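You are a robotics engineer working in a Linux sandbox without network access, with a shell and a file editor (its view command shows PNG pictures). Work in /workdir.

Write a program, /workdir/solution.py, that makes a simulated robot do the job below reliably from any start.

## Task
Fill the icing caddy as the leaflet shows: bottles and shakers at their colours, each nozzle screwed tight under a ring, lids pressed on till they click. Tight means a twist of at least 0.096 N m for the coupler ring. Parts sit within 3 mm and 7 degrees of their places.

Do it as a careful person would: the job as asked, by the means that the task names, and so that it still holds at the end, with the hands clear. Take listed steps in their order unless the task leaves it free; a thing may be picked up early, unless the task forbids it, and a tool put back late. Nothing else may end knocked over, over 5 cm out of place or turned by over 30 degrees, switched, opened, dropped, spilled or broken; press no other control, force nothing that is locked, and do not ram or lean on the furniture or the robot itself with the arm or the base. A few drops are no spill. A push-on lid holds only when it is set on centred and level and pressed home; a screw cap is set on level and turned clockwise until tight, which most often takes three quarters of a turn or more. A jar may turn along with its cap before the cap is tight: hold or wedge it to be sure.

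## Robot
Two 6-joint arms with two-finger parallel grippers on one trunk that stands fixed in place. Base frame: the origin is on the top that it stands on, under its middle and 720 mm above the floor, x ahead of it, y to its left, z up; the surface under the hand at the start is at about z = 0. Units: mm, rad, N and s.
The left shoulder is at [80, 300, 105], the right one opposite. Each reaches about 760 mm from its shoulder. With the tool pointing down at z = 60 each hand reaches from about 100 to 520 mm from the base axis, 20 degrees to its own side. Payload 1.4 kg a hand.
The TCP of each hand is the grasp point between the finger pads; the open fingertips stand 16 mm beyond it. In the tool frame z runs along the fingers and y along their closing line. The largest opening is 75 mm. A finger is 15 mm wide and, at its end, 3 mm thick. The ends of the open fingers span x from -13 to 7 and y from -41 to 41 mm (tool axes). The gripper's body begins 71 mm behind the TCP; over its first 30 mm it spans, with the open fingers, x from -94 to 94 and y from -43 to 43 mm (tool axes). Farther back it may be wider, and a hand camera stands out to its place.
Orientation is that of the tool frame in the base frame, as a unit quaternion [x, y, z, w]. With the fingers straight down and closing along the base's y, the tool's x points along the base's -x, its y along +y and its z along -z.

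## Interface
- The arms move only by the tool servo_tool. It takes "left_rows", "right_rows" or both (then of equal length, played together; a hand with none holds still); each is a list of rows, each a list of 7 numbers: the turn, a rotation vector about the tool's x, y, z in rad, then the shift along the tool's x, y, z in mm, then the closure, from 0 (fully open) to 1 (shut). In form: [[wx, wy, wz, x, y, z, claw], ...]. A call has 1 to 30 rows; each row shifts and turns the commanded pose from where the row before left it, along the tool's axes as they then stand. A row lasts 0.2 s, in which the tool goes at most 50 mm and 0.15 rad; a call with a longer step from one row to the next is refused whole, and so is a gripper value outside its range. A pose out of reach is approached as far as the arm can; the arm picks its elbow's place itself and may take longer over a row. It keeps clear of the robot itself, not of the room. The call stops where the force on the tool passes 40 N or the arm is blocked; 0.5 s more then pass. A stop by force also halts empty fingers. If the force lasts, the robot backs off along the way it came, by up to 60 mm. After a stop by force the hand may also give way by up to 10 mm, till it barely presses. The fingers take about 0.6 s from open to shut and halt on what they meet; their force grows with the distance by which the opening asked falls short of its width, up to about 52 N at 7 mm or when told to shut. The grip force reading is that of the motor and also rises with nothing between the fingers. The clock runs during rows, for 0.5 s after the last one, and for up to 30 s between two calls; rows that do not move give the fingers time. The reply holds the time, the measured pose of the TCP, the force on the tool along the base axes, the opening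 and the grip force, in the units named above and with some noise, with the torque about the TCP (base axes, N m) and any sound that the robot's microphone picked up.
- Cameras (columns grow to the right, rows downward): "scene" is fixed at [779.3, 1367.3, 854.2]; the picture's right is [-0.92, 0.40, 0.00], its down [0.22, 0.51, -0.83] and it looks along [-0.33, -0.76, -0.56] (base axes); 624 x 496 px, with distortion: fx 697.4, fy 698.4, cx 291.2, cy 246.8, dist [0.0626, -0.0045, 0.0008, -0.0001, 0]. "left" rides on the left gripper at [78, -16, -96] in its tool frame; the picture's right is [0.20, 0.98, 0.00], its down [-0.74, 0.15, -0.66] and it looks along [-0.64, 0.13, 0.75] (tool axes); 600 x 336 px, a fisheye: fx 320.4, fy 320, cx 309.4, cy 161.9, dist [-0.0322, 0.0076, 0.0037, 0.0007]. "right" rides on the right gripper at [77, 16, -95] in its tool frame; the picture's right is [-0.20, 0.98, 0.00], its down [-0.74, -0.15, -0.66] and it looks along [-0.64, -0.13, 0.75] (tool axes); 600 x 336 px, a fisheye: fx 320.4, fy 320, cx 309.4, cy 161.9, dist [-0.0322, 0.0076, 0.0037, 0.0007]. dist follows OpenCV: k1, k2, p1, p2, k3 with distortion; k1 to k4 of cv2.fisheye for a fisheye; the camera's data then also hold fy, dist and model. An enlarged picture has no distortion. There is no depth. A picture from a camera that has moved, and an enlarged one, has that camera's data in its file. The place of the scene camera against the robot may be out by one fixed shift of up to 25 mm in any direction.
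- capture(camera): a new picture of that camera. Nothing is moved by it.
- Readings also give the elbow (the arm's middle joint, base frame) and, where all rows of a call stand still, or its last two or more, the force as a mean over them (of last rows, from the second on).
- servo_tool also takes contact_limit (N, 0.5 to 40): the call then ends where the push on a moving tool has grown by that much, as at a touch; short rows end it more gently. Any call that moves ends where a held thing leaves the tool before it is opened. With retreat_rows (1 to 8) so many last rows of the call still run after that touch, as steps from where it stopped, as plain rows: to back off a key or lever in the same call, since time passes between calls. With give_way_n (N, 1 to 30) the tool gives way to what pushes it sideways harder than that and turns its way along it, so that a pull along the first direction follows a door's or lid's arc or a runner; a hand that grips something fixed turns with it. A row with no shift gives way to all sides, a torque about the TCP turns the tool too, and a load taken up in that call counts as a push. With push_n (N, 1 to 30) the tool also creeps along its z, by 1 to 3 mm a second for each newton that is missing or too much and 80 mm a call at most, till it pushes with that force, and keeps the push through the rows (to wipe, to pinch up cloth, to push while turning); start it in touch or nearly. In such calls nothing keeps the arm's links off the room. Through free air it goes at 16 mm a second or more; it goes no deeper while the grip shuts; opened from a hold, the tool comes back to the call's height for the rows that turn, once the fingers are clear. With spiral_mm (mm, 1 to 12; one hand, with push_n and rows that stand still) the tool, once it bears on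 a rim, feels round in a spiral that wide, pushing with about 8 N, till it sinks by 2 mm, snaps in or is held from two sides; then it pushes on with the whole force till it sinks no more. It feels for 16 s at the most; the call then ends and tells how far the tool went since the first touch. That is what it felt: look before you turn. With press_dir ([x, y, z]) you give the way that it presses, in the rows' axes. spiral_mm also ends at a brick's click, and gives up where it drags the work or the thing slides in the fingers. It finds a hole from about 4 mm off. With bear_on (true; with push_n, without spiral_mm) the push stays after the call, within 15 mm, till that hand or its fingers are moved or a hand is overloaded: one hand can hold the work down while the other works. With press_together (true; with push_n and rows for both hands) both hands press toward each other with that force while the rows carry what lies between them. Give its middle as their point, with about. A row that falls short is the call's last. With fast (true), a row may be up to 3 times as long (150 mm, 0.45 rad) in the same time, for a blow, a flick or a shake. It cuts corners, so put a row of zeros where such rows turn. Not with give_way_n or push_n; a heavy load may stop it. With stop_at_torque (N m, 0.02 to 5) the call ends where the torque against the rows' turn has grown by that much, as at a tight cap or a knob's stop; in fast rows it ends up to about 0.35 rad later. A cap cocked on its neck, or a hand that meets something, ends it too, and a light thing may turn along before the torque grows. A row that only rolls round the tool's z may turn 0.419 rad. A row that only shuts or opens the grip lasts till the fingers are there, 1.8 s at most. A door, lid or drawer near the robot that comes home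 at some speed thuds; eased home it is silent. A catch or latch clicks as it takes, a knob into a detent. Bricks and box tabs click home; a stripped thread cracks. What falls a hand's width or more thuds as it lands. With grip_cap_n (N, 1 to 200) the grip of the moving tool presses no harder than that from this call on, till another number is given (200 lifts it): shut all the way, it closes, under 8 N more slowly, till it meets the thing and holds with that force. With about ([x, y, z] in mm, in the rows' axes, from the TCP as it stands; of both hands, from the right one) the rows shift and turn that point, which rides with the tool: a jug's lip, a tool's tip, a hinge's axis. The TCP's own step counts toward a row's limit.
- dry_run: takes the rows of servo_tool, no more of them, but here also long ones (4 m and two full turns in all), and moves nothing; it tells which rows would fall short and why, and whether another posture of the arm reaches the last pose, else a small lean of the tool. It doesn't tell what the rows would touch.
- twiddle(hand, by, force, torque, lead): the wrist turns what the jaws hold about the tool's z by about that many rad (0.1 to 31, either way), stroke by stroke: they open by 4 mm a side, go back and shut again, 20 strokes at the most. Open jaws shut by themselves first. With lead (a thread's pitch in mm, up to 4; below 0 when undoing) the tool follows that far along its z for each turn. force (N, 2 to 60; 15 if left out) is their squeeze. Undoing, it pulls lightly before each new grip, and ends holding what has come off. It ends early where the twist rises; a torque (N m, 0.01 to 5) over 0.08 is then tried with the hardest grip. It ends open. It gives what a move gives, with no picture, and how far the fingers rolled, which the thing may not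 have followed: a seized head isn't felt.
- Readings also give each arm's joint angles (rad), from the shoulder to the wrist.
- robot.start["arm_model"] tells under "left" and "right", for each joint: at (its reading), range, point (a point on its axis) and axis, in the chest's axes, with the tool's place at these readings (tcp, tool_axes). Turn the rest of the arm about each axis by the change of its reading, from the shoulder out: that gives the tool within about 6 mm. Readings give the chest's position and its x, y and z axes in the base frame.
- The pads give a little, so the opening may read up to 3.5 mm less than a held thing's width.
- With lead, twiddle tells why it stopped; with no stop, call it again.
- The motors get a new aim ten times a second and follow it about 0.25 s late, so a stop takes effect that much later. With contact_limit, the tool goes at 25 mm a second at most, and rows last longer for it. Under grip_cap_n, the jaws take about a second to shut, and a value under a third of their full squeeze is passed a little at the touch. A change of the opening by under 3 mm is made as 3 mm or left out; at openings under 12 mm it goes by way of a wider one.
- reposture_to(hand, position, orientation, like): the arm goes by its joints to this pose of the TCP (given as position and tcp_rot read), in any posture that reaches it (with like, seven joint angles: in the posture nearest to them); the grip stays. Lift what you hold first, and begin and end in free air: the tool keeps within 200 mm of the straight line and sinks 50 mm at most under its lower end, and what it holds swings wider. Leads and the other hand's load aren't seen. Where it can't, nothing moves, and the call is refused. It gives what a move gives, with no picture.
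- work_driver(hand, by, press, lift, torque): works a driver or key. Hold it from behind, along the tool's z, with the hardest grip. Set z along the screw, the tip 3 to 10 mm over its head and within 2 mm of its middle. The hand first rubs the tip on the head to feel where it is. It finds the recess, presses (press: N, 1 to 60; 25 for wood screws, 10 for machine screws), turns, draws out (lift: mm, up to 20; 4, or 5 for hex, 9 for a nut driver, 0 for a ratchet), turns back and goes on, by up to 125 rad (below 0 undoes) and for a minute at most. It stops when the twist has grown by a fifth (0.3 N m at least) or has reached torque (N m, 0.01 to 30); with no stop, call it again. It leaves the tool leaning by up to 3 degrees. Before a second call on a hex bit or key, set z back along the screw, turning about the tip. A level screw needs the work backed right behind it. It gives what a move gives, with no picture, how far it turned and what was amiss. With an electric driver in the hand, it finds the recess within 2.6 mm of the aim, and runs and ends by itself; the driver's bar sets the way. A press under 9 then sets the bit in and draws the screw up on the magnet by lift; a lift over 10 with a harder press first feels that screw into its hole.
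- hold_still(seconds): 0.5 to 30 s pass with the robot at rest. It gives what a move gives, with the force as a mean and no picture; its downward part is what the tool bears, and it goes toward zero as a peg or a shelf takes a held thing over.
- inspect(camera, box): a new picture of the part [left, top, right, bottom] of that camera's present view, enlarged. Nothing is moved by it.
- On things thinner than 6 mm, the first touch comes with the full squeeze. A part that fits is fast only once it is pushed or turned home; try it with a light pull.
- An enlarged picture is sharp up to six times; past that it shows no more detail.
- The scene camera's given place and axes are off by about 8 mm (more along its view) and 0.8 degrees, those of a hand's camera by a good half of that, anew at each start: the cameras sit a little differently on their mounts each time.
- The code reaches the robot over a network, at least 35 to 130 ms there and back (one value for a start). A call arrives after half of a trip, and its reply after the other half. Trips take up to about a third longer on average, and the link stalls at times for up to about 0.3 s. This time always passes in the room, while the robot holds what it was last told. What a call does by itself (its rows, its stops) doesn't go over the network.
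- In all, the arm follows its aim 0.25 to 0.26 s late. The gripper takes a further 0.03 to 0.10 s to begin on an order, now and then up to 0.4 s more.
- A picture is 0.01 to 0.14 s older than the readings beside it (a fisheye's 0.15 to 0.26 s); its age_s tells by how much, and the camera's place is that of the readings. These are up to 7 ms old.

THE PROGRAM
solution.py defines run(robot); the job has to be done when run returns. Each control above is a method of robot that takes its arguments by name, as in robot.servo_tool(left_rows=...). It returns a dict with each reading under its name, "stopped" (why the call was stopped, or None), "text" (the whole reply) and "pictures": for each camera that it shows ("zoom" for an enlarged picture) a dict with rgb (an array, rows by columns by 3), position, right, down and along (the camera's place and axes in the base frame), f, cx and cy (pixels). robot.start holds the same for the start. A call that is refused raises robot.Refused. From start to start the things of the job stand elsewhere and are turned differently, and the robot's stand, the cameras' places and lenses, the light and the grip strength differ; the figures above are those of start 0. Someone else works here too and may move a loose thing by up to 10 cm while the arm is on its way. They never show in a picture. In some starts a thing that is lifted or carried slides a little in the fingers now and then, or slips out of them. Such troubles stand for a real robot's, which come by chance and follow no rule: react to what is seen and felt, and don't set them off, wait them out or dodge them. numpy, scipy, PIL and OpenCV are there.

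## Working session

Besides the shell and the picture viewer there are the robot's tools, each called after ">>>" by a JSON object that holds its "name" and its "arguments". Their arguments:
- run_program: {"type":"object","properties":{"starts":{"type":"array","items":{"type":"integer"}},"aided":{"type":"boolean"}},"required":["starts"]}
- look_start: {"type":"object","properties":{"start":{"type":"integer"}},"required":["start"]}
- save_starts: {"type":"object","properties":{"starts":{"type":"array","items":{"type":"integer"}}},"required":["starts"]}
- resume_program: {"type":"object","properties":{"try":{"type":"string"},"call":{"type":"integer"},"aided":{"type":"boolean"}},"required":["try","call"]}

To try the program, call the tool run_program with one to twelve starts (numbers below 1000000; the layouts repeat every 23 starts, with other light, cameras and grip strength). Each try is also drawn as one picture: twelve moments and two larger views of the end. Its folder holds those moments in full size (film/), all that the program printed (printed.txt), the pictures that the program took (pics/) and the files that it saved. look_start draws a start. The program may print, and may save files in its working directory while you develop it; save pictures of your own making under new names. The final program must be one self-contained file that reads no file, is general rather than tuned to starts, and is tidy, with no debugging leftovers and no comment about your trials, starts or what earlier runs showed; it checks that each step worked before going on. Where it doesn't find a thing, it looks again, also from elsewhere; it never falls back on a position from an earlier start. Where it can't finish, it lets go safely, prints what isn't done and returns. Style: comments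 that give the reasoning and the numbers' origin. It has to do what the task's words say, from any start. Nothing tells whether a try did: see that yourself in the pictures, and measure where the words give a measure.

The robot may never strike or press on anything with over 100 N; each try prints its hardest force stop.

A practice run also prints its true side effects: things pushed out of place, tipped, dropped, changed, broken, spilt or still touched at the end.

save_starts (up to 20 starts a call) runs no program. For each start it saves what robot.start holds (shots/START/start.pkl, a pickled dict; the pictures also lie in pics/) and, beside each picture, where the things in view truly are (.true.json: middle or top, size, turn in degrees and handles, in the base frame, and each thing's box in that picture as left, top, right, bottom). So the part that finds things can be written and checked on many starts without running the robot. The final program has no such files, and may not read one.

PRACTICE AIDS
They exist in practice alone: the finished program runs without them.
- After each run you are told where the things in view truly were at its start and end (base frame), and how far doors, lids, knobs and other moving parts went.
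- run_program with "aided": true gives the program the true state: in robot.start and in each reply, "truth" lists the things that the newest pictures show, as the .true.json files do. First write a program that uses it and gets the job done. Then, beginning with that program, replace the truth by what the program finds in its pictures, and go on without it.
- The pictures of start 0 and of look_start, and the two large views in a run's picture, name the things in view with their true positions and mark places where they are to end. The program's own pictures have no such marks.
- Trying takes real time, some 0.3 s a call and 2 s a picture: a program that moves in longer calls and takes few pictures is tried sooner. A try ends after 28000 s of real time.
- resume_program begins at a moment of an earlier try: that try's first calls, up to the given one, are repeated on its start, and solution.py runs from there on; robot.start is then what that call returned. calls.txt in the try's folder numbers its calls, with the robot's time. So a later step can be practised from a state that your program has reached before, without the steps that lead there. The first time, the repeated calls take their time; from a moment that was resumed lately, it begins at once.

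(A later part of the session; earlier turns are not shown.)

```bash
cd /workdir; cat src/d_arm.py src/e_world.py
```

```text
# ---------------------------------------------------------------------------------------------
# The arm: its links, and moves that allow for the friction of its joints
# ---------------------------------------------------------------------------------------------
def tool_pose(reply, side):
    return pose(Rotation.from_quat(reply[side + "_tcp_rot"]).as_matrix(), reply[side + "_position"])


class Chain:
    """An arm's links, as robot.start["arm_model"] gives them. Joints: swing, shoulder, elbow,
    wrist pitch, wrist yaw and roll, counted alike on both arms. Arrays of poses are taken too."""

    SHOULDER, UPPER, FORE, WRIST = 20.0, 264.03, 252.22, 74.02
    CROOK = 0.24  # the forearm's line lies off the elbow's zero by this angle
    TCP = np.array([44.0, 0.0, 166.28])  # from the wrist's centre, so off the roll axis
    LOW = np.array([-2.5, -1.535, CROOK + 0.2, -1.535, -1.535, -2.059])
    HIGH = np.array([2.5, 2.059, 3.054, 1.535, 1.535, 2.059])

    def __init__(self, side):
        self.base = np.array([60.0, 300.0 if side == "left" else -300.0, 105.0])
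        self.tilt = np.eye(3)  # of the whole arm

    def links(self, q):
        """The shoulder, the elbow, the wrist's two joints, and the tool's pose."""
        q = np.moveaxis(q, -1, 0)
        swing, pitch = self.tilt @ about(2, q[0]), q[1] + q[2] + q[3]
        points = [self.base + self.SHOULDER * swing[..., 0]]
        for length, angle in ((self.UPPER, q[1]), (self.FORE, q[1] + q[2] - self.CROOK),
                              (self.WRIST, pitch)):
            points.append(points[-1] + length * (swing @ about(1, angle))[..., 2])
        R = swing @ about(1, pitch) @ about(0, q[4]) @ about(2, q[5])
        return *points, pose(R, points[-1] + R @ self.TCP)

    def tool(self, q):
        return self.links(q)[-1]

    def joints(self, T):
        """The joint angles of a tool pose; not a number where it lies too far off."""
        wrist = (T[..., :3, 3] - T[..., :3, :3] @ self.TCP - self.base) @ self.tilt
        swing = np.arctan2(wrist[..., 1], wrist[..., 0])
        M = about(2, -swing) @ self.tilt.T @ T[..., :3, :3]
        pitch = np.arctan2(M[..., 0, 2], M[..., 2, 2]) % (2 * np.pi)
        out = norm(wrist[..., :2]) - self.SHOULDER - self.WRIST * np.sin(pitch)
        shoulder, elbow = self.fold(out, wrist[..., 2] - self.WRIST * np.cos(pitch))
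        return np.stack([swing, shoulder, elbow, pitch - shoulder - elbow,
                         -np.arcsin(np.clip(M[..., 1, 2], -1, 1)),
                         np.arctan2(M[..., 1, 0], M[..., 1, 1])], -1)

    def fold(self, out, up):
        """The shoulder's and elbow's angles that bring the forearm's end so far from the shoulder."""
        cosine = (out ** 2 + up ** 2 - self.UPPER ** 2 - self.FORE ** 2) / (2 * self.UPPER * self.FORE)
        bend = np.arccos(np.where(np.abs(cosine) < 1, cosine, np.nan))
        offset = np.arctan2(self.FORE * np.sin(bend), self.UPPER + self.FORE * np.cos(bend))
        return np.arctan2(out, up) - offset, bend + self.CROOK

    def raised(self, q, lift, outward):
        """Postures with the wrist moved up and outward, and the hand's pitch kept."""
        swing, shoulder, elbow, pitch, yaw, roll = np.moveaxis(q, -1, 0)
        fore, pitch = shoulder + elbow - self.CROOK, shoulder + elbow + pitch
        up = self.UPPER * np.cos(shoulder) + self.FORE * np.cos(fore) + lift
        out = self.UPPER * np.sin(shoulder) + self.FORE * np.sin(fore) + outward
        farthest = np.sqrt(np.maximum((self.UPPER + self.FORE - 0.5) ** 2 - up ** 2, 0))
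        shoulder, elbow = self.fold(np.minimum(out, farthest), up)
        return np.stack(np.broadcast_arrays(swing, shoulder, elbow, pitch - shoulder - elbow, yaw, roll), -1)

    def leeways(self, q):
        """The angle from each joint to the nearer end of its range."""
        return np.minimum(q - self.LOW, self.HIGH - q)

    def axes(self, q):
        """Each joint's axis, and a point on it."""
        shoulder, elbow, pitch, yaw, T = self.links(q)
        across = (self.tilt @ about(2, q[..., 0]))[..., 1]
        axes = self.tilt @ UP, across, across, across, np.cross(across, unit(yaw - pitch)), T[..., :3, 2]
        points = self.base, shoulder, elbow, pitch, yaw, yaw
        return [np.stack(np.broadcast_arrays(*vectors), -2) for vectors in (axes, points)]

    def motion(self, q):
        """The tool's step for a turn of each joint, as columns."""
        axes, points = self.axes(q)
        shifts = np.cross(axes, self.tool(q)[..., None, :3, 3] - points)
        return np.swapaxes(np.concatenate([axes, shifts], -1), -1, -2)

    def nudges(self, q):
        """The joints' turns for a mm's shift of the tool along each axis, as columns. They are
        damped least squares in metres, so they stay finite with the arm stretched out."""
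        J = self.motion(q) * np.repeat([1, 1e-3], 3)[:, None]
        back = np.swapaxes(J, -1, -2)
        return np.linalg.solve(back @ J + 1e-4 * np.eye(6), back[..., 3:]) * 1e-3

    def load(self, q):
        """Gravity's torque (N m) on each joint, from a rough guess at the links' masses."""
        axes, points = self.axes(q)
        masses = ((1, 1.5, points[1:3].mean(0)), (2, 1.0, points[2:4].mean(0)), (3, 0.9, points[4]),
                  (5, 0.5, apply(self.tool(q), [-40, 0, -95])))
        return sum((np.arange(6) <= last) * (np.cross(at - points, -9.81e-3 * kg * UP) * axes).sum(1)
                   for last, kg, at in masses)


class Arm:
    """Moves an arm so that its motors come to the angles asked.

    The motors stand off the angles that are read and commanded by a nudge, which moves the tool
    by one fixed shift (up to 25 mm) in every posture. The world's filter finds that shift.

    Friction holds a joint until the command leads it by a lag of 7 to 25 mrad, which is 4 to
    8 mm at the tool. So the command is led by that lag, the way that the joint is to move. What
    is amiss with the lag, and an offset that is alike both ways, are learnt from where moves end.
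    """

    OPEN = 75.0
    STRIDE, TURN = 48.0, 0.145  # just under the most that a row may shift and turn
    BACKLASH = np.array([0.3, 0.3, 0.3, 0.5, 0.5, 1.2]) * DEG  # travel that takes up the play
    STIFFNESS = np.array([80, 80, 80, 10, 10, 10])  # N m per rad, from the force readings
    # From commands and readings: the bare lag, and the lag and offset for each N m of load.
    LAG, LOAD_LAG, LOAD_OFFSET = np.array([[7.4, 6.5, 17.6, 13.8, 16.2, 13.4], [0, 2.1, 0, 5.8, 0, 0],
                                           [0, -0.6, -0.5, -4.5, 0, 0]]) * 1e-3

    def __init__(self, robot, side):
        self.robot, self.side, self.chain = robot, side, Chain(side)
        self.closure, self.play, self.on_move = 0.0, np.zeros(6), None
        self.lag, self.offset, self.shift, self.clicks = self.LAG, np.zeros(6), np.zeros(3), 0
        self.reading = self.chain.joints(tool_pose(robot.start, side))
        self.read(robot.start)
        self.command, self.adrift = self.tool, False

    @property
    def q(self):
        """The motors' angles."""
        return self.reading + self.chain.nudges(self.reading) @ self.shift

    def reading_at(self, q):
        """What is read with the motors at these angles."""
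        chain, reading = self.chain, q
        for _ in range(7):
            reading = q - chain.nudges(np.clip(reading, chain.LOW, chain.HIGH)) @ self.shift
        return reading

    def command_for(self, q):
        """The tool pose to ask for that brings the motors to these angles, or as near as may be."""
        return self.chain.tool(np.clip(self.reading_at(q), self.chain.LOW + 0.004, self.chain.HIGH - 0.004))

    def read(self, reply, passed=()):
        """Take in a reply; passed holds joint angles that the arm went through on its way."""
        self.reply = reply
        self.clicks += any(sound in str(reply.get("heard")) for sound in ("snap", "click"))
        self.opening = reply[self.side + "_opening"]
        self.tool = tool_pose(reply, self.side)
        before, play = self.q, self.play
        self.reading = self.chain.joints(self.tool)
        steps = np.diff([before, *passed, self.q], axis=0)
        for step in steps:
            self.play = np.clip(self.play + 2 * step / self.BACKLASH, -1, 1)
        if self.on_move:
            self.on_move(np.abs(steps).sum(), np.abs(self.play - play))

    def row(self, step, closure):
        """A step of the command, in the tool's own axes."""
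        back = self.command[:3, :3].T
        return np.r_[back @ step[:3], back @ step[3:], closure].tolist()

    def clear_of_itself(self, q, opening):
        """Whether the robot lets the arm take this posture so near its own body."""
        row = self.row(step_between(self.command, self.command_for(q)), 1 - opening / self.OPEN)
        return "no clear posture" not in self.robot.dry_run(**{self.side + "_rows": [row]})["text"]

    def send(self, commands, passed=(), **options):
        """Command these joint angles row by row. False if the robot stopped short."""
        rows = []
        if self.adrift:
            self.take_over()
        for T in self.command_for(np.array(commands)):
            step = step_between(self.command, T)
            count = int(max(norm(step[3:]) / self.STRIDE, norm(step[:3]) / self.TURN)) + 1
            for _ in range(count):
                rows.append(self.row(step / count, self.closure))
                self.command = stepped(self.command, step / count)
        for i in range(0, len(rows), 30):
            reply = self.robot.servo_tool(**{self.side + "_rows": rows[i:i + 30]}, **options)
            if reply["stopped"]:
                break
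        self.read(reply, () if reply["stopped"] else passed)
        self.adrift |= bool(reply["stopped"])
        return not reply["stopped"]

    def take_over(self):
        """Rows count from the robot's last command. Once the robot has moved by itself that is
        not known, so it is set anew, to where the tool stands."""
        self.command = self.tool
        with contextlib.suppress(self.robot.Refused):
            self.read(self.robot.reposture_to(
                hand=self.side, position=self.tool[:3, 3].tolist(),
                orientation=Rotation.from_matrix(self.tool[:3, :3]).as_quat().tolist(),
                like=self.reply[self.side + "_joint angles"]))
            self.adrift = False

    def timed(self, path, pace):
        """Joint angles a row apart along a path, easing in and out; pace is a share of full speed."""
        path = np.concatenate([np.linspace(a, b, 6, endpoint=False) for a, b in zip(path, path[1:])]
                              + [path[-1:]])
        T = self.chain.tool(path)
        turns = Rotation.from_matrix(T[1:, :3, :3] @ T[:-1, :3, :3].transpose(0, 2, 1)).magnitude()
        turns = np.maximum(turns, np.abs(np.diff(path, axis=0)).max(1))  # a joint goes no faster
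        rows = np.maximum(norm(np.diff(T[:, :3, 3], axis=0)) / self.STRIDE, turns / self.TURN)
        rows = np.r_[0, np.cumsum(rows + 1e-9)] / (0.92 * pace)
        k = np.arange(int(rows[-1]) + 3)
        speed = np.minimum(np.minimum((k + 1) / 2, (k[::-1] + 0.5) / 3), 1)
        at = np.cumsum(speed) / speed.sum() * rows[-1]
        return np.stack([np.interp(at, rows, joint) for joint in path.T], 1)

    def follow(self, *legs, learn=True, **options):
        """Go along legs, each a path of joint angles and a pace, with a halt after each."""
        here, rows = self.q, []
        for path, pace in legs:
            rows.append(self.timed(np.vstack([here, path]), pace))
            here = rows[-1][-1]
        ways = []
        for start, leg in zip([self.q] + [leg[-1] for leg in rows], rows):
            # A joint that has next to no way to go is left in the middle of its friction.
            ways.append(np.sign(np.diff(np.vstack([start, leg]), axis=0))
                        * (np.ptp(np.vstack([start, leg]), axis=0) > 1e-3))
        rows, ways, load = np.vstack(rows), np.vstack(ways), self.chain.load(here)
        commands = (rows + self.offset + self.LOAD_OFFSET * load
                    + (self.lag + self.LOAD_LAG * np.abs(load)) * ways)
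        # The soft arm sways on for about a second, and for two with its elbow nearly straight.
        rest = [commands[-1]] * (8 if here[2] < 0.9 else 3)
        arrived = self.send(np.vstack([commands, *rest]), rows[:-1], **options)
        miss = step_between(self.chain.tool(self.q), self.chain.tool(here))
        if arrived and learn and (norm(miss[3:]) > 25 or norm(miss[:3]) > 0.12):  # twice friction's lag
            arrived, self.adrift = False, True
        if arrived and learn:
            short = np.clip(here - self.q, -0.02, 0.02) * np.abs(ways[-1])
            self.offset += 0.4 * short
            self.lag = np.clip(self.lag + 0.15 * short * ways[-1], self.LAG - 0.007, self.LAG + 0.01)
        return arrived

    def push(self, force):
        """Command each joint as far past where it stands as it takes to exert this force (N)."""
        q = self.q
        turn = self.chain.motion(q)[3:].T @ force / 1000 / self.STIFFNESS
        return self.send([q + self.offset + self.LOAD_OFFSET * self.chain.load(q) + turn] * 3)

    def grip(self, closure, **options):
        self.closure = closure
        row = {self.side + "_rows": [[0.0] * 6 + [float(closure)]]}
        self.read(self.robot.servo_tool(**row, **options))
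# ---------------------------------------------------------------------------------------------
# What is where: one Kalman filter for the arm's errors, the camera's mount and all the things
# ---------------------------------------------------------------------------------------------
class Thing:
    """Something with a pose in its parent's frame (the base frame if it has none)."""

    def __init__(self, shape, index):
        self.shape, self.index = shape, index
        self.parent, self.local = None, np.eye(4)
        self.kind = self.colour = None


class World:
    """The tool truly lies some degrees off its reading. That is put down to the joints: each has
    an offset, bends under its load, has play, and a slack that changes as the arm moves on.
    The first 24 states are these, the next the whole arm's tilt and the shift by which its motors
    are nudged; then come six for the camera and for each thing, as a step of its pose."""

    JOINTS, SLACK, TILT, SHIFT = slice(24), slice(18, 24), slice(24, 26), slice(26, 29)
    USUAL = np.array([0, 0.44, 1.34, 1.37, 0, 0])  # a posture with the tool down, straight ahead
    # Expected values and spreads in degrees (per N m for the bending), from views of the caddy.
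    EXPECTED = np.r_[[0] * 6, [0, 0.05, 0.15, 0.8, 1.5, 0], [0.17, 0.04, 0, 0.24, 0.22, 0.37],
                     [0] * 6, 0, -0.8] * DEG
    SPREADS = np.r_[[0.5, 1.5, 1.5, 2.5, 2.5, 2.5], [0, 0.1, 0.15, 0.6, 0.8, 0],
                    [0.06, 0.05, 0.05, 0.1, 0.1, 0.15], [0.12, 0.14, 0.16, 0.22, 0.2, 0.25], 0.3, 0.9] * DEG

    def __init__(self, arm, start):
        self.arm, self.chain, self.things = arm, Chain(arm.side), []
        # The shift undoes, but for some millimetres, what the rest does to the TCP straight ahead.
        mix = np.vstack([np.eye(len(self.EXPECTED)), -self.effects(self.USUAL, np.zeros(6))[3:]])
        self.errors, self.P = mix @ self.EXPECTED, mix * self.SPREADS ** 2 @ mix.T
        self.P[self.SHIFT, self.SHIFT] += 3 ** 2 * np.eye(3)
        arm.on_move = self.moved
        self.hand = Thing(Gripper(arm.opening), None)
        model = start["arm_model"][arm.side]
        U, _, Vt = np.linalg.svd(np.transpose(model["tool_axes"]))
        tool = pose(U @ Vt, model["tcp"] + UP * self.chain.base)
        self.given_mount = inverse(tool) @ camera_pose(start["pictures"][arm.side])
        # The task's figures for how a hand's camera sits on its mount.
        self.camera = self.add(None, self.given_mount, spread(0.35, 0.35, 4.5, 4.5), self.hand)
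        self.things.clear()
        self.caddy = self.mat = self.held = None
        self.lost = None  # where a part was last known that has gone missing
        self.correct(np.zeros(len(self.P)))

    def add(self, shape, local, covariance, parent=None):
        taken = [t.index.start for t in self.things]
        start = next(i for i in itertools.count(self.SHIFT.stop + 6 * bool(shape), 6) if i not in taken)
        self.P = np.pad(self.P, (0, max(start + 6 - len(self.P), 0)))
        thing = Thing(shape, slice(start, start + 6))
        self.things.append(thing)
        self.put(thing, local, covariance, parent)
        return thing

    def put(self, thing, local, covariance, parent=None):
        """Forget what was known of a thing's pose, and give it this one."""
        thing.parent, thing.local = parent, local
        self.P[thing.index] = self.P[:, thing.index] = 0
        self.P[thing.index, thing.index] = covariance

    def lose(self, thing):
        """Strike a part off, with all that sits on it, and note where to seek it."""
        for child in [t for t in self.things if t.parent is thing]:
            self.lose(child)
        self.lost = self.middle(thing) * [1, 1, 0]
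        self.things.remove(thing)
        if thing is self.held:
            self.held = None

    def loosen(self, thing, covariance):
        self.P[thing.index, thing.index] += covariance

    def all(self, kind):
        return [t for t in self.things if t.kind is kind]

    def loose(self, kind=None):
        return [t for t in self.things if t.kind and not t.parent and kind in (None, t.kind)]

    def resting(self, kind, T, across):
        """A pose set down on what lies under it, with its spread. On the mat's edge it may lean."""
        under = apply(inverse(self.mat.local) @ T, kind.shape.skin)
        outside = box_distance(under[:, :2], MAT.half[:2])[under[:, 2] < under[:, 2].min() + 7]
        edge = outside.min() < across and outside.max() > -across
        floor = MAT.height * (0.5 if edge else outside.min() < 0)
        tilt = 9 if edge else 0.3 if lean(T) < 0.7 else 1
        return shifted(T, UP * (floor - under[:, 2].min())), spread(tilt, 10, across, 2 if edge else 0.3)

    def moved(self, travel, play_taken_up):
        """The slack is a new one after about half a radian of travel, or where play changes sides."""
        keep = np.exp(-travel / 0.5 - 0.1 * play_taken_up)
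        self.errors[self.SLACK] *= keep
        self.P[self.SLACK] *= keep[:, None]
        self.P[:, self.SLACK] *= keep
        self.slacken(1 - keep ** 2)

    def slacken(self, share):
        """Doubt the slack by this share of its usual variance more."""
        self.P[self.SLACK, self.SLACK] += np.diag(share * self.SPREADS[self.SLACK] ** 2)

    def error_terms(self, q, play):
        return np.hstack([np.eye(6), np.diag(self.chain.load(q)), -np.diag(play), np.eye(6)])

    def true_joints(self, q, play=None):
        return q + self.error_terms(q, self.arm.play if play is None else play) @ self.errors[self.JOINTS]

    def motor_joints(self, true, play=None):
        """The motors' angles at which the joints truly have these."""
        return 2 * true - self.true_joints(true, play)

    def leeways(self, true):
        """How far each joint could still turn; negative where there is no such posture. Commands
        end with the range, and the joints' stops lie 0.04 beyond it. The nudge grows fast as the
        elbow straightens, and is only well known while it is under half of the elbow's bend."""
        leeways = np.nan_to_num(self.chain.leeways(true) + 0.04, nan=-1.0)
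        near = leeways.min(-1) > -0.5
        q = true[near] - self.true_joints(self.USUAL, np.zeros(6)) + self.USUAL
        reading = self.arm.reading_at(q)
        left = self.chain.leeways(reading)
        left[:, 2] = np.minimum(left[:, 2], (reading[:, 2] - Chain.CROOK) / 2 - np.abs(q - reading)[:, 2])
        leeways[near] = np.minimum(leeways[near], left)
        return leeways

    def leeway(self, true):
        return self.leeways(true).min(-1)

    def pose(self, thing):
        if thing is self.hand:
            return self.chain.tool(self.true_joints(self.arm.q))
        return self.pose(thing.parent) @ thing.local if thing.parent else thing.local

    def middle(self, thing):
        return apply(self.pose(thing), UP * thing.shape.height / 2)

    def effects(self, q, play):
        """The tool's step for each of the joints' errors, and for the tilt."""
        axes = np.eye(3)[:2]
        tilting = np.c_[axes, np.cross(axes, self.chain.tool(q)[:3, 3] - self.chain.base)].T
        return np.hstack([self.chain.motion(q) @ self.error_terms(q, play), tilting])

    def sensitivity(self, thing):
        """The step of a thing's pose in the base frame for a change of each state."""
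        J = np.zeros((6, len(self.P)))
        if thing is self.hand:
            arm, true = self.arm, self.true_joints(self.arm.q)
            J[:, :self.TILT.stop] = self.effects(true, arm.play)
            J[:, self.SHIFT] = self.chain.motion(true) @ arm.chain.nudges(arm.reading)
            return J
        R = np.eye(3)
        if thing.parent:
            R, J = self.pose(thing.parent)[:3, :3], self.sensitivity(thing.parent)
            J[3:] += np.cross(J[:3].T, R @ thing.local[:3, 3]).T
        J[:, thing.index] += np.kron(np.eye(2), R)
        return J

    def relative(self, thing, to):
        """A thing's pose in another's frame, and how it depends on the states."""
        A, B, JA, JB = self.pose(to), self.pose(thing), self.sensitivity(to), self.sensitivity(thing)
        JA[3:] += np.cross(JA[:3].T, B[:3, 3] - A[:3, 3]).T
        return inverse(A) @ B, np.kron(np.eye(2), A[:3, :3].T) @ (JB - JA)

    def correct(self, change):
        self.errors += change[:len(self.errors)]
        self.chain.tilt, self.arm.shift = rotation([*self.errors[self.TILT], 0]), self.errors[self.SHIFT]
        for thing in self.things + [self.camera]:
            thing.local = stepped(thing.local, change[thing.index])

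    def update(self, thing, to, guess, information, pull):
        """Take in a measurement of a relative pose, given in information form about a guess."""
        done = np.zeros(len(self.P))
        for _ in range(2):
            T, J = self.relative(thing, to)
            gain = self.P @ J.T @ np.linalg.inv(np.eye(6) + information @ J @ self.P @ J.T)
            change = gain @ (pull - information @ (step_between(guess, T) - J @ done))
            self.correct(change - done)
            done = change
        self.P -= gain @ information @ J @ self.P
        self.P = (self.P + self.P.T) / 2

    def cover(self, but):
        """A test of which points in the camera's frame lie behind things other than these."""
        camera = self.pose(self.camera)
        self.hand.shape.opening = self.arm.opening
        others = [(t.shape, inverse(camera) @ self.pose(t))
                  for t in self.things + [self.hand] if t not in but]

        def hidden(points):
            length, rays, covered = norm(points), unit(points), np.zeros(len(points), bool)
            for shape, T in others:
                middle, size = apply(T, UP * shape.height / 2), shape.size
                along = rays @ middle
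                near = (middle @ middle - along ** 2 < (size + 2) ** 2) & (along - size < length - 2)
                if near.any():
                    end = np.minimum(along + size, length - 2)[near, None]
                    at = end - (end - along[near, None] + size) * np.linspace(0, 1, 26) ** 1.5
                    gap = shape.distance(apply(inverse(T), rays[near, None] * at[..., None]))
                    # A margin for the other's own edge, but none where the two things touch.
                    covered[near] |= (gap < np.minimum(0.2 * (length[near, None] - at) - 0.8, 1.5)).any(1)
            return covered
        return hidden

    def fit(self, view, thing, tries=3):
        guess, J = self.relative(thing, self.camera)
        return Fit(view, thing.shape, guess, J @ self.P @ J.T + self.noise(thing, guess),
                   self.cover([thing]), tries)

    @staticmethod
    def noise(thing, T):
        """What no fit gets below: a shape's size is known to some 0.1 mm, and so its distance."""
        size = thing.shape.radius
        middle = apply(T, UP * thing.shape.height / 2)
        floor = spread(0.06 + 6 / size, 0.06 + 6 / size, 0.15, norm(middle) * (0.001 + 0.08 / size))
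        if thing.shape is MAT:  # its edges are soft, and only a part of them is in any one view
            floor = spread(1, 0.5, 3, 8)
        return in_axes(floor, turn_onto(UP, unit(middle)))

    def accept(self, thing, fit):
        soften = np.linalg.inv(np.eye(6) + fit.information @ self.noise(thing, fit.guess))
        self.update(thing, self.camera, fit.guess, soften @ fit.information, soften @ fit.pull)
```

```bash
cd /workdir; cat src/bb_kinds.py; cat exp/devlog.py exp/cfg.py exp/drop.py exp/main.py; cat tools/S.sh tools/L.sh; cat exp/t85.py; cat tools/ck.py
```

```text
def laid(shape, tilt, turn):
    """The pose of a shape that leans by tilt toward the bearing turn (degrees) and touches z = 0."""
    T = pose(about(2, turn * DEG) @ about(1, tilt * DEG))
    return shifted(T, -UP * apply(T, shape.skin)[:, 2].min())


class Band:
    """A belt round a part by which it is held, from the height low up.

    tools holds the tool's poses in the part's frame, by pitch and by spin about the part's axis.
    At a pitch of 0 the fingers point along that axis; at a positive one the camera is uppermost.
    """

    def __init__(self, width, low, bite, pitches, spins=24):
        self.width, self.pitches = width, np.array(pitches) * DEG
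        self.opening = width + 12  # 6 mm a side is three times the arm's usual miss
        # The axis crosses the pads bite mm behind their ends, which are 12.6 mm wide.
        middle = low + np.maximum(bite * np.cos(self.pitches), 0) + 6.3 * np.abs(np.sin(self.pitches))
        R = about(1, np.pi + self.pitches)
        tools = pose(R, middle[:, None] * UP - R @ [0.5, 0, Gripper.TIP - bite])
        self.tools = pose(about(2, np.arange(spins) * 2 * np.pi / spins)) @ tools[:, None]


class Kind:
    """A kind of part: how many there are, how one may rest, and where it is held."""

    def __init__(self, name, shape, count, paint, bands, tilts, rights, turns=(0,)):
        self.name, self.shape, self.count, self.bands = name, shape, count, bands
        self.paint = circle(paint[0], UP * paint[1], 16)[0]  # points that show its colour
        self.tilts = tilts  # the leans at which it rests when it does not stand, in degrees
        self.rights = rights  # let go at this lean, half of that at which it tips, it stands up
        self.standing = [laid(shape, 0, turn) for turn in turns]
        self.fallen = [[laid(shape, tilt, turn) for turn in range(0, 360, 15 if tilt < 180 else 360)]
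                       for tilt in tilts]


PITCHES = [0] + [side * p for p in (7, 14, *range(21, 120, 7)) for side in (-1, 1)]
BOTTLES = Kind("bottle", BOTTLE, 4, (17, 52), [Band(40, 38, 12, PITCHES, 4),
                                               Band(24.6, 64.5, 6, range(-70, 30, 7))],
               [90], 8, range(0, 90, 15))
NOZZLES = Kind("nozzle", NOZZLE, 4, (3, 20), [Band(19.5, 3.8, 4.5, PITCHES)], [104.5], 25)
RINGS = Kind("ring", RING, 4, (14, 13), [Band(34.1, 2.5, 5, PITCHES + [140, -140])], [90, 180], 25)
SHAKERS = Kind("shaker", SHAKER, 3, (8, 34), [Band(32, 26, 6, PITCHES)], [90], 8)
LIDS = Kind("lid", LID, 3, (12, 11), [Band(34.5, 2, 5, PITCHES + [140, -140])], [90, 180], 25, (0, 22))
KINDS = (BOTTLES, NOZZLES, RINGS, SHAKERS, LIDS)
import pickle,time,os,sys,traceback,re
np.set_printoptions(precision=1,suppress=True,linewidth=200)
OUT=open('log.txt','w');J=[None];NCALL=[0];NF=[0]
def say(*a):print(NCALL[0],*a,file=OUT,flush=True)
def nm(t):return t.kind.name if t.kind else type(t.shape).__name__
def dg(m):return 'rot %s xyz %s'%(m[:3]/DEG,m[3:])
def snap(name,view,fit):
    o=np.ascontiguousarray(view.rgb[...,::-1]).clip(0,255).astype(np.uint8)
    for T,col in((fit.guess,(255,128,0)),(fit.pose,(255,0,255))):
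        for p in view.pixel(fit.outline(T)[0]):cv2.circle(o,(int(p[0]*8),int(p[1]*8)),7,col,-1,cv2.LINE_AA,3)
    os.makedirs('fits',exist_ok=True);NF[0]+=1;cv2.imwrite('fits/%03d_%s_%d.jpg'%(NCALL[0],name,NF[0]),o)
def short(r):
    s=J[0].arm.side;extra=[l for l in r['text'].split('\n') if not re.match(r'(left|right|chest|time)[_ :]',l)]
    return 't %s F %s M %s open %s gf %s %s %s'%(r.get('time'),r[s+'_wrist_force'],r[s+'_moment'],r[s+'_opening'],r[s+'_grip_force'],r['stopped'] or '',' | '.join(extra))
class Abort(BaseException):pass
NT=[0];MAXT=[5]
def log(tag,*a):
    W=J[0].world
    if tag=='TROUBLE':
        NT[0]+=1
        if not isinstance(a[0],Trouble):say(traceback.format_exc());NT[0]+=2
        if NT[0]>MAXT[0]:say('TROUBLE',a[0]);raise Abort
    if tag=='checkpoint':checkpoint(J[0]);say('errors',(W.errors[:12]/DEG).round(2).tolist(),W.errors[24:26]/DEG,W.errors[26:],'sd',np.sqrt(np.diag(W.P)[26:29]),'lag',(J[0].arm.lag-Arm.LAG)*1e3,'off',J[0].arm.offset*1e3)
    elif tag=='fit':
        t,f,v=a
        if f.shown>0:say('  fit',nm(t),'%.2f %.2f'%(f.score,f.shown),dg(step_between(f.guess,f.pose)))
        if f.shown>.05 and (W.held or f.score<.45):snap(nm(t),v,f)
    elif tag=='guess':
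        k,f,v,c=a;say('    guess',k.name,int(lean(W.pose(W.camera)@f.pose)/DEG),'%.2f %.2f'%(f.score,f.shown),None if c is None else (c*100).round())
    elif tag=='found':
        t,f,v=a;say('found',nm(t),apply(t.local,UP*t.shape.height/2),int(lean(t.local)/DEG),'%.2f'%f.score,(t.colour*100).round());snap('found',v,f)
    elif tag=='move':say('  move',((J[0].arm.q-a[1])*1000).round(),short(a[0]))
    elif tag=='plan':
        band,tool,halt,thing,place=a[1];say('PLAN',place.name,'%.1f'%a[0],'at',thing.local[:3,3],'lean',int(lean(thing.local)/DEG),'w',band.width,'q',W.chain.joints(tool).round(2).tolist(),'tilt',180-int(lean(tool)/DEG),'halt',None if halt is None else (halt[:3,3],int(lean(halt)/DEG)))
    elif tag in('pickmiss','hover','seated'):say(tag,dg(a[0]))
    elif tag=='pushed':say(tag,dg(a[0]))
    elif tag=='placed':say(tag,a[0],dg(a[1]))
    elif tag in('grip','reply'):say(tag,short(a[0]))
    elif tag=='down':say(tag,a[0][:3,3],int(lean(a[0])/DEG))
    else:say(tag,*[round(float(x),2) if isinstance(x,(float,np.floating)) else x for x in a])
class Rec:
    def __init__(s,r):s.r=r;s.start=r.start;s.Refused=r.Refused;s.f=open('replies.pkl','wb');pickle.dump(r.start,s.f)
    def __getattr__(s,name):
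        def call(**kw):
            rep=getattr(s.r,name)(**kw);NCALL[0]+=1
            lite=dict(rep,pictures={k:{a:b for a,b in p.items() if a!='rgb'} for k,p in rep.get('pictures',{}).items()})
            pickle.dump((name,kw,lite),s.f);s.f.flush();return rep
        return call
def _names():return {id(v):k for k,v in _G.items() if isinstance(v,(type,Solid,Kind))}
_G=globals()
def checkpoint(j):
    names=_names();os.makedirs('ck',exist_ok=True)
    class P(pickle.Pickler):
        def persistent_id(s,o):return 'ROBOT' if isinstance(o,Rec) else names.get(id(o)) if getattr(o,'__module__','').startswith('<') else None
    with open('ck/%d.pkl'%NCALL[0],'wb') as f:P(f).dump(j)
    say('CHECKPOINT',NCALL[0])
def resumed(robot):
    if robot.start.get('time',0)<1:return None
    run,n=open('/workdir/exp/resume.txt').read().split();NCALL[0]=int(n)
    class U(pickle.Unpickler):
        def persistent_load(s,k):return robot if k=='ROBOT' else _G[k]
    return U(open(f'/workdir/runs/{run}/ck/{n}.pkl','rb')).load()
DROPLIST={69:[('bottle',2),('nozzle',1),('shaker',1)],79:[('bottle',1),('ring',1),('lid',1)],91:[('bottle',3),('shaker',2),('nozzle',2)],71:[('bottle',1),('lid',2),('ring',2)],73:[('bottle',4),('shaker',1),('lid',1)]}
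MAXT[0]=8
# practice only: let go of some parts over the caddy, to exercise the search for them
START=int(os.getcwd().split('start')[-1]);_rng=np.random.default_rng(START)
DROPS=DROPLIST.get(START,[]);_count={}
_insert=Hand.insert
def insert(self,place):
    k=place.kind.name;_count[k]=_count.get(k,0)+1
    if (k,_count[k]) in DROPS:
        W,P,t=self.world,self.pilot,self.world.held
        spin=self.planner.delivery(t,place.seat(W),self.band,place.entry+3)
        at=apply(inverse(W.caddy.local),spin[:3,3]);side=1 if at[0]<0 else -1
        pts=[apply(W.caddy.local,[np.clip(at[0]+x,-135,135),y,28+25]) for x,y in zip(_rng.uniform(-50,50,40),_rng.uniform(-70,0,40))]
        for p in pts:
            try:
                T=pose(spin[:3,:3],p)@inverse(t.local);q=P.reach(T)
                if min(g[0] for g in P.room.gaps(q[None],P.balls(self.band.opening,(t.shape,t.local))))<12:continue
                P.travel(q);break
            except Trouble:continue
        say('DROP',k,W.middle(t));arm=self.arm;n=[0]
        def row(step,closure):
            n[0]+=1;return Arm.row(arm,step,closure if n[0]<3 else 1-self.band.opening/75)
        for far,up in ((70,10),(70,40),(40,60),(20,60),(0,30)):
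            try:q=P.reach(shifted(T,W.caddy.local[:3,0]*side*far+UP*up))
            except Trouble:continue
            if min(g.min() for g in P.room.gaps(np.linspace(P.here(),q,5),P.balls(self.band.opening)))>8:break
        arm.row=row;arm.follow(([W.motor_joints(q)],0.6));del arm.row;arm.closure=1-self.band.opening/75
        W.lose(t);raise Trouble('dropped on purpose')
    return _insert(self,place)
Hand.insert=insert
def run(robot):
    robot=Rec(robot);j=J[0]=resumed(robot)
    try:
        if not j:j=J[0]=Job(robot);j.begin();say('cpu',time.process_time(),{k.name:len(j.world.all(k)) for k in KINDS})
        say('caddy',j.world.caddy.local[:3,3],bearing(j.world.caddy.local[:3,0])/DEG)
        j.work()
        j.finish()
        say('caddy',j.world.caddy.local[:3,3],bearing(j.world.caddy.local[:3,0])/DEG)
    except Abort:print('ABORT')
    except Exception:
        say(traceback.format_exc());print('CRASH',traceback.format_exc()[-300:])
    print('undone',len([p.name for p in j.places if not p.done]),'cpu',int(time.process_time()))
#!/bin/bash
# S.sh RUN from to regex
awk -v a=$2 -v b=$3 '$1>=a && $1<=b' /workdir/runs/$1/log.txt | grep -E "${4:-DROP|found|PLAN|TROUBLE}" | sed -E 's/ +/ /g; s/\[ /[/g; s/, /,/g; s/ q \[[^,]*,[^,]*,([^,]*),[^]]*\]/ e\1/; s/array//; s/ of the//' | cut -c1-${W:-95} | paste -sd';'
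#!/bin/bash
# L.sh RUN from to [filter-out]
awk -v a=$2 -v b=$3 '$1>=a && $1<=b' /workdir/runs/$1/log.txt | grep -v -E "${4:-ZZZ}|0.00 0.00 rot" | sed -E 's/ +/ /g; s/\[ /[/g; s/, /,/g' | cut -c1-${W:-140}
exec(open('/workdir/tools/ck.py').read())
np.set_printoptions(precision=1,suppress=True,linewidth=200)
j=ckpt('038_start59',206);W=j.world;p=j.room.paper
print(''.join('+' if v>0 else '-' if v<0 else ' ' for v in p[::2]))
b=W.loose(BOTTLES)[0];T=W.pose(b);print(T[:3,3],bearing(T[:3,0])/DEG,apply(inverse(W.mat.local),T[:3,3]))
for band in BOTTLES.bands:
  for pi,pt in enumerate(band.pitches):
    tools=(T@band.tools)[pi];q=W.chain.joints(tools);lw=W.leeway(q)
    ok=lw>.0
    if not ok.any():continue
    bl,s=j.room.gaps(q[ok],j.pilot.balls(band.opening),[b])
    print(band.width,int(pt/DEG),np.flatnonzero(ok),lw[ok].round(2).tolist(),bl.round(),s.round())
last=j.planner.least(b,j.places[1].seat(W),25);print(last)
print('----')
print([(p.name,p.done,p.attempts) for p in j.places[:4]])
pl=sorted(j.planner.plans(b,j.places[1],True),key=lambda p:p[0]);print(len(pl),[round(p[0],1) for p in pl[:5]])
print(j.planner.least(b,T))
for h,r in j.planner.halts(b):
    if lean(h)<.01:print(h[:3,3],j.planner.least(b,h)[[0,1,15,17,35,36,37,38]])
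# helpers: load a checkpoint and replies of a run
import os
exec(open('/workdir/tools/dev.py').read())
def log(*a):pass
def replies(run):
    out=[];f=open(f'/workdir/runs/{run}/replies.pkl','rb')
    try:
        while 1:out.append(pickle.load(f))
    except EOFError:pass
    return out
def ckpt(run,n):
    class U(pickle.Unpickler):
        def persistent_load(s,k):return None if k=='ROBOT' else globals()[k]
    return U(open(f'/workdir/runs/{run}/ck/{n}.pkl','rb')).load()
def pictures(run):
    """call number -> picture dict with rgb"""
    import glob
    R=replies(run);files=sorted(glob.glob(f'/workdir/runs/{run}/pics/*_zoom.png'),key=lambda p:int(os.path.basename(p).split('_')[0]))
    calls=[i for i,r in enumerate(R) if i and r[0]=='inspect'];F=dict(zip(calls,files))
    return R,lambda n:dict(R[n][2]['pictures']['zoom'],rgb=cv2.imread(F[n])[...,::-1].copy())
```

```bash
cd /workdir; grep -n "TROUBLE\|DROP\|ABORT" runs/038_start73/log.txt | cut -c1-200; wc -l runs/038_start73/log.txt
```

```text
495:201 DROP bottle [305.8 148.  100.2]
496:202 TROUBLE dropped on purpose
670:308 TROUBLE a nozzle is no longer where it was
1442:836 DROP shaker [350.  262.3  85.3]
1443:837 TROUBLE dropped on purpose
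1643:956 DROP lid [258.9  73.4  34.3]
1644:958 TROUBLE dropped on purpose
2404:1156 TROUBLE no nozzle is to be found within reach
2537:1193 TROUBLE a bottle is no longer where it was
2602:1215 TROUBLE a bottle is no longer where it was
3315:1405 TROUBLE no bottle is to be found within reach
3386:1444 TROUBLE the arm met something on its way
3386 runs/038_start73/log.txt
```

```bash
cd /workdir; W=150 tools/L.sh 038_start73 940 1160 'guess|  fit|  move|route|errors' | head -120; cat runs/038_start73/printed.txt | head -30
```

```text
941 hover rot [0.1 0.1 0.4] xyz [-0.3 0.3 27.5]
943 pushed rot [-0.1 0. -0.2] xyz [-0.1 -0.2 -0.8]
947 placed [True,True] rot [0.5 0. 105. ] xyz [0.2 0.2 -0.4]
947 CHECKPOINT 947
947 PLAN lid of the red shaker 2.2 at [258.7 74. 6.1] lean 0 w 34.5 q [-0.93,0.32,1.87,0.96,0.01,0.64] tilt 1 halt None
953 pickmiss rot [-0.1 -0.1 0.1] xyz [-0.3 -0.4 0.5]
954 grip t 1749.9 F [-0.2,-1.4,3.3] M [-0.03,-0.03,-0.02] open 33.2 gf 22.2 
956 DROP lid [258.9 73.4 34.3]
958 TROUBLE dropped on purpose
965 caddy 0.56 0.85
970 CHECKPOINT 970
972 found nozzle [395.2 410.7 40.5] 110 0.40 [75. 60. 27.]
999 found lid [266.5 76.4 12.5] 0 0.86 [41. 74. 53.]
1156 TROUBLE no nozzle is to be found within reach
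dropped on purpose
a nozzle is no longer where it was
dropped on purpose
dropped on purpose
a nozzle has left its place
no nozzle is to be found within reach
a bottle has left its place
a bottle is no longer where it was
a bottle is no longer where it was
no bottle is to be found within reach
the arm met something on its way
ABORT
undone 5 cpu 285
```

View /workdir/runs/038_start73/film.png

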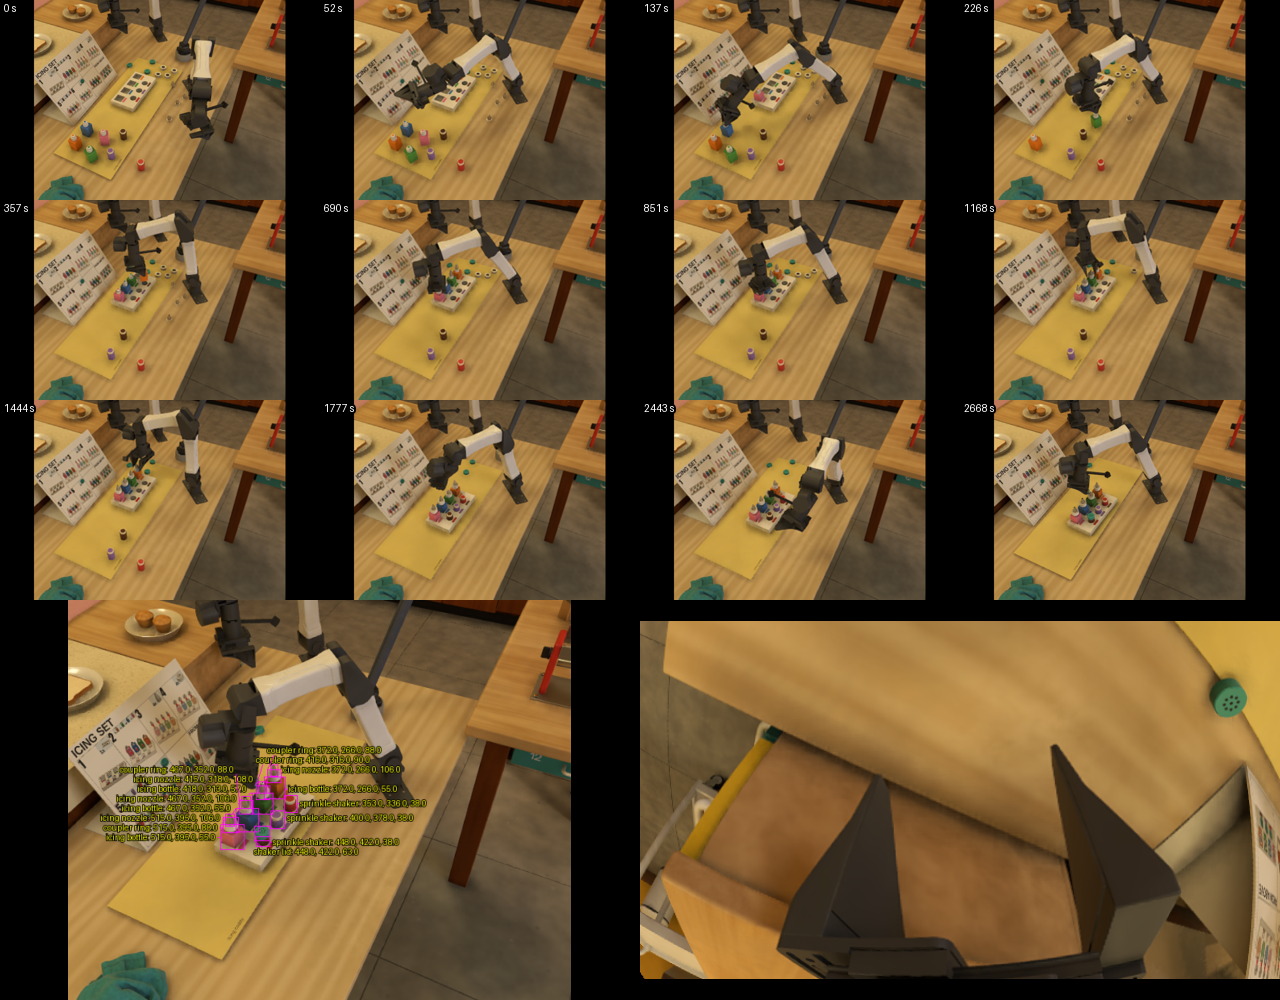

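```bash
cd /workdir; W=170 tools/L.sh 038_start73 945 1003 'guess|route|errors' | head -90; grep -n "^0 caddy\|[0-9] caddy \[" runs/038_start73/log.txt
```

```text
946 move [2. -3. -2. 0. 1. 0.] t 1735.8 F [-0.4,-0.1,-1.4] M [0.01,-0.01,-0.02] open 44.3 gf 0.0 
947 fit Caddy 0.60 0.26 rot [-0. -0. 0.] xyz [-0.1 0.1 0.1]
947 fit shaker 0.69 0.77 rot [-0.3 -0.2 -0.2] xyz [-0.2 -0.5 0.1]
947 placed [True,True] rot [0.5 0. 105. ] xyz [0.2 0.2 -0.4]
947 CHECKPOINT 947
947 PLAN lid of the red shaker 2.2 at [258.7 74. 6.1] lean 0 w 34.5 q [-0.93,0.32,1.87,0.96,0.01,0.64] tilt 1 halt None
948 move [-1. 4. 1. 2. 8. 3.] t 1742.1 F [0.9,-0.3,0.3] M [0.03,-0.02,0.02] open 44.3 gf 0.0 
950 fit lid 0.81 1.00 rot [0.2 -0. -0.1] xyz [-0.1 0. -0.2]
951 move [2. -1. -5. -0. 3. 2.] t 1745.8 F [1.1,-0.4,0.7] M [0.02,0.03,0.02] open 47.3 gf 0.1 
952 move [-3. -1. -0. 0. -2. -5.] t 1748.0 F [0.3,0.1,0.8] M [0.02,0.01,0.0] open 47.3 gf 0.1 
953 fit lid 0.85 1.00 rot [0. 0.1 0. ] xyz [0.6 0.1 -0.6]
953 pickmiss rot [-0.1 -0.1 0.1] xyz [-0.3 -0.4 0.5]
954 grip t 1749.9 F [-0.2,-1.4,3.3] M [-0.03,-0.03,-0.02] open 33.2 gf 22.2 
955 move [6. -2. -4. 1. 3. 1.] t 1752.1 F [-0.8,0.1,-0.1] M [-0.04,-0.01,0.03] open 33.2 gf 21.6 
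956 fit lid 0.84 0.92 rot [0.1 -0.2 -0.1] xyz [-0. -0.1 -0.3]
956 DROP lid [258.9 73.4 34.3]
958 TROUBLE dropped on purpose
960 move [-5. -0. -6. 5. 0. 7.] t 1764.2 F [-0.5,-0.7,-1.2] M [0.02,-0.03,0.05] open 46.2 gf 0.0 
961 move [2. 1. -6. -0. -5. -1.] t 1767.2 F [1.0,1.4,-0.7] M [0.03,0.05,-0.01] open 46.2 gf 0.0 
963 fit Caddy 0.06 0.60 rot [0. -0.3 0.2] xyz [-5.9 3.1 3.3]
963 fit Caddy 0.09 0.62 rot [0.4 -0.7 1.4] xyz [-5.3 6.2 5. ]
964 move [-6. -1. -6. 6. -9. -2.] t 1772.5 F [1.3,0.0,1.3] M [0.02,-0.01,-0.02] open 0.0 gf 25.2 
965 caddy 0.56 0.85
966 fit bottle 0.44 0.23 rot [0.1 -0.1 -0.1] xyz [0.3 0.3 -0.1]
966 fit bottle 0.27 0.24 rot [0.5 -0.7 -0.2] xyz [0.3 0.4 -1.6]
966 fit nozzle 0.42 0.18 rot [-0. 0. 0.1] xyz [-0.4 -0.6 -1.1]
966 fit nozzle 0.05 0.61 rot [0.2 -0.3 -0.1] xyz [0.6 0.3 -0.2]
966 fit nozzle 0.17 0.76 rot [-0.8 0. -0.3] xyz [0.1 8.6 0. ]
966 fit nozzle 0.42 0.47 rot [0.4 -0.1 -0.2] xyz [0.3 0.3 -0.1]
966 fit ring 0.76 0.61 rot [0.1 0. -0.1] xyz [0. 0.3 -0. ]
966 fit ring 0.15 0.68 rot [0.1 -0.1 -0.1] xyz [0.2 0.5 0.2]
966 fit ring 0.35 0.66 rot [-1. -0.4 -0.1] xyz [-0.9 9.1 0.7]
966 fit ring 0.13 0.67 rot [0.1 -0. 0.6] xyz [1.2 0.9 1.3]
966 fit ring 0.67 0.67 rot [0.9 0.1 -0.2] xyz [0.9 -8.3 -1. ]
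966 fit shaker 0.73 0.64 rot [0.2 0.1 0.1] xyz [0.5 0.4 2.7]
966 fit shaker 0.73 0.76 rot [0.1 0. -0.1] xyz [0.8 0.6 1.7]
966 fit shaker 0.82 0.83 rot [0.1 -0.3 -0.1] xyz [1. 0.5 1.5]
967 move [-1. -4. 13. -8. -1. 1.] t 1777.0 F [2.0,-0.5,1.7] M [0.04,0.07,0.02] open 0.0 gf 25.4 
968 fit bottle 0.20 0.17 rot [-0.4 0.1 -0.4] xyz [1. 3.1 0.4]
968 fit bottle 0.13 0.39 rot [-0.8 -0.5 -0.5] xyz [-1.9 5.7 2.3]
968 fit nozzle 0.05 0.61 rot [-0.1 0.1 0.3] xyz [-2.7 -1. 0.3]
968 fit nozzle 0.10 0.64 rot [-1. -0.7 0. ] xyz [-0.2 7.6 1.4]
969 move [0. 4. 1. -1. 4. 1.] t 1779.9 F [1.9,0.7,1.3] M [-0.02,0.01,-0.03] open 0.0 gf 25.0 
970 fit nozzle 0.12 0.58 rot [-0.5 -0.8 -0.4] xyz [-3.5 5.9 0.7]
970 fit nozzle 0.13 0.44 rot [-1.5 -0.7 0.4] xyz [-1.3 5.3 5.2]
970 CHECKPOINT 970
971 move [1. 7. -10. 6. -0. 3.] t 1782.4 F [2.1,0.9,1.0] M [0.02,0.07,0.04] open 0.0 gf 24.9 
972 fit Caddy 0.76 0.41 rot [0.2 -0.2 0. ] xyz [-1.4 -2.5 -0.4]
972 found nozzle [395.2 410.7 40.5] 110 0.40 [75. 60. 27.]
973 move [-1. 1. -0. 1. 1. 2.] t 1787.6 F [0.3,-0.1,2.0] M [0.02,0.07,0.03] open 0.0 gf 24.3 
974 fit Caddy 0.86 0.05 rot [0.1 -0.2 0. ] xyz [-1. -0.5 -0.7]
974 fit nozzle 0.05 1.00 rot [1.4 2.1 -1.1] xyz [2.7 0. 1. ]
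974 fit nozzle 0.06 0.84 rot [-1.3 -0.3 -2.2] xyz [-11.7 6. 10.1]
975 move [1. -3. 2. -2. -3. -6.] t 1790.4 F [0.7,2.1,0.7] M [-0.02,0.01,-0.04] open 0.0 gf 25.3 
976 fit Caddy 0.78 0.05 rot [0.2 -0.1 0.1] xyz [-0.3 -1.3 -1.4]
976 fit nozzle 0.05 1.00 rot [-2.1 3.8 -1.4] xyz [0.8 1. 3.5]
976 fit nozzle 0.07 0.67 rot [-4. 3.3 -4.5] xyz [-15. 1.3 9.6]
977 move [-1. -7. 5. -5. 2. -1.] t 1793.1 F [-0.6,1.1,-0.9] M [0.01,0.08,-0.01] open 0.0 gf 25.4 
978 fit Caddy 0.82 0.41 rot [0. -0. 0.1] xyz [0. -0.2 0.7]
979 move [2. 3. -6. 2. 4. 5.] t 1798.9 F [0.3,1.4,-0.6] M [-0.02,-0.05,-0.01] open 0.0 gf 25.3 
980 fit Caddy 0.83 0.46 rot [0.1 -0.1 0. ] xyz [-0.2 -0.7 -0.3]
981 move [2. 7. -8. 7. -0. 3.] t 1804.5 F [-2.3,-1.4,-0.5] M [-0.02,0.04,0.0] open 0.0 gf 25.0 
982 fit Caddy 0.82 0.44 rot [0. 0. -0.1] xyz [-0.6 -0.4 -0.1]
983 move [1. 2. -2. -5. 2. 1.] t 1810.6 F [1.8,0.8,0.9] M [0.04,-0.04,0.04] open 0.0 gf 25.2 
984 fit Caddy 0.70 0.43 rot [0.1 -0. -0.1] xyz [-0. -0.8 -0.9]
984 fit Board 0.93 0.21 rot [-0.1 -0. 0. ] xyz [0.6 0.9 0.8]
985 move [-1. -2. 4. -5. 3. -4.] t 1814.6 F [0.7,1.9,1.7] M [-0.01,-0.05,0.02] open 0.0 gf 24.8 
986 fit Caddy 0.85 0.16 rot [0.1 -0. -0.1] xyz [-0.6 -0.9 -1. ]
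986 fit Board 0.90 0.17 rot [0. -0. -0.1] xyz [-0.4 0.5 -0.2]
990 move [-4. -4. 2. 6. -3. -1.] t 1820.7 F [0.3,-1.0,0.5] M [0.03,0.01,-0.02] open 0.0 gf 24.5 
993 move [2. 9. -6. 2. 4. 2.] t 1826.3 F [-3.1,-2.1,-1.0] M [-0.03,0.01,0.04] open 0.0 gf 24.8 
994 fit Caddy 0.84 0.18 rot [-0. 0.1 0. ] xyz [0.6 0.3 0.1]
994 fit Board 0.83 0.31 rot [-0. -0.1 0. ] xyz [-1.1 0.2 0.9]
997 move [5. -2. -1. 1. 4. 7.] t 1831.4 F [1.0,1.6,1.0] M [-0.02,-0.01,0.02] open 0.0 gf 25.0 
998 fit Caddy 0.88 0.10 rot [0. -0. 0.1] xyz [0. -0.2 0.1]
998 fit Board 0.92 0.16 rot [0. 0. 0.] xyz [0.2 -0.2 -0.7]
999 found lid [266.5 76.4 12.5] 0 0.86 [41. 74. 53.]
1000 move [-3. -6. 7. 1. -2. 2.] t 1835.8 F [-1.9,0.2,-1.1] M [0.02,0.01,0.01] open 0.0 gf 24.9 
1001 fit Board 0.90 0.15 rot [0. 0. 0.] xyz [0.1 -0.6 -0.6]
1001 fit lid 0.87 0.74 rot [0.1 0. 0. ] xyz [0.3 0.4 -0.3]
1001 fit lid 0.72 1.00 rot [0.2 -0.4 0.1] xyz [-1.9 -0.8 -0.5]
1001 fit lid 0.87 0.84 rot [0. -0. -0.] xyz [1.8 -0.4 0.3]
1003 move [-1. 0. -4. 4. -9. -1.] t 1842.6 F [-1.9,-2.7,-2.2] M [0.0,0.04,-0.04] open 0.0 gf 24.7 
281:54 caddy [373.2 212.9   6.1] -134.87364835524747
```

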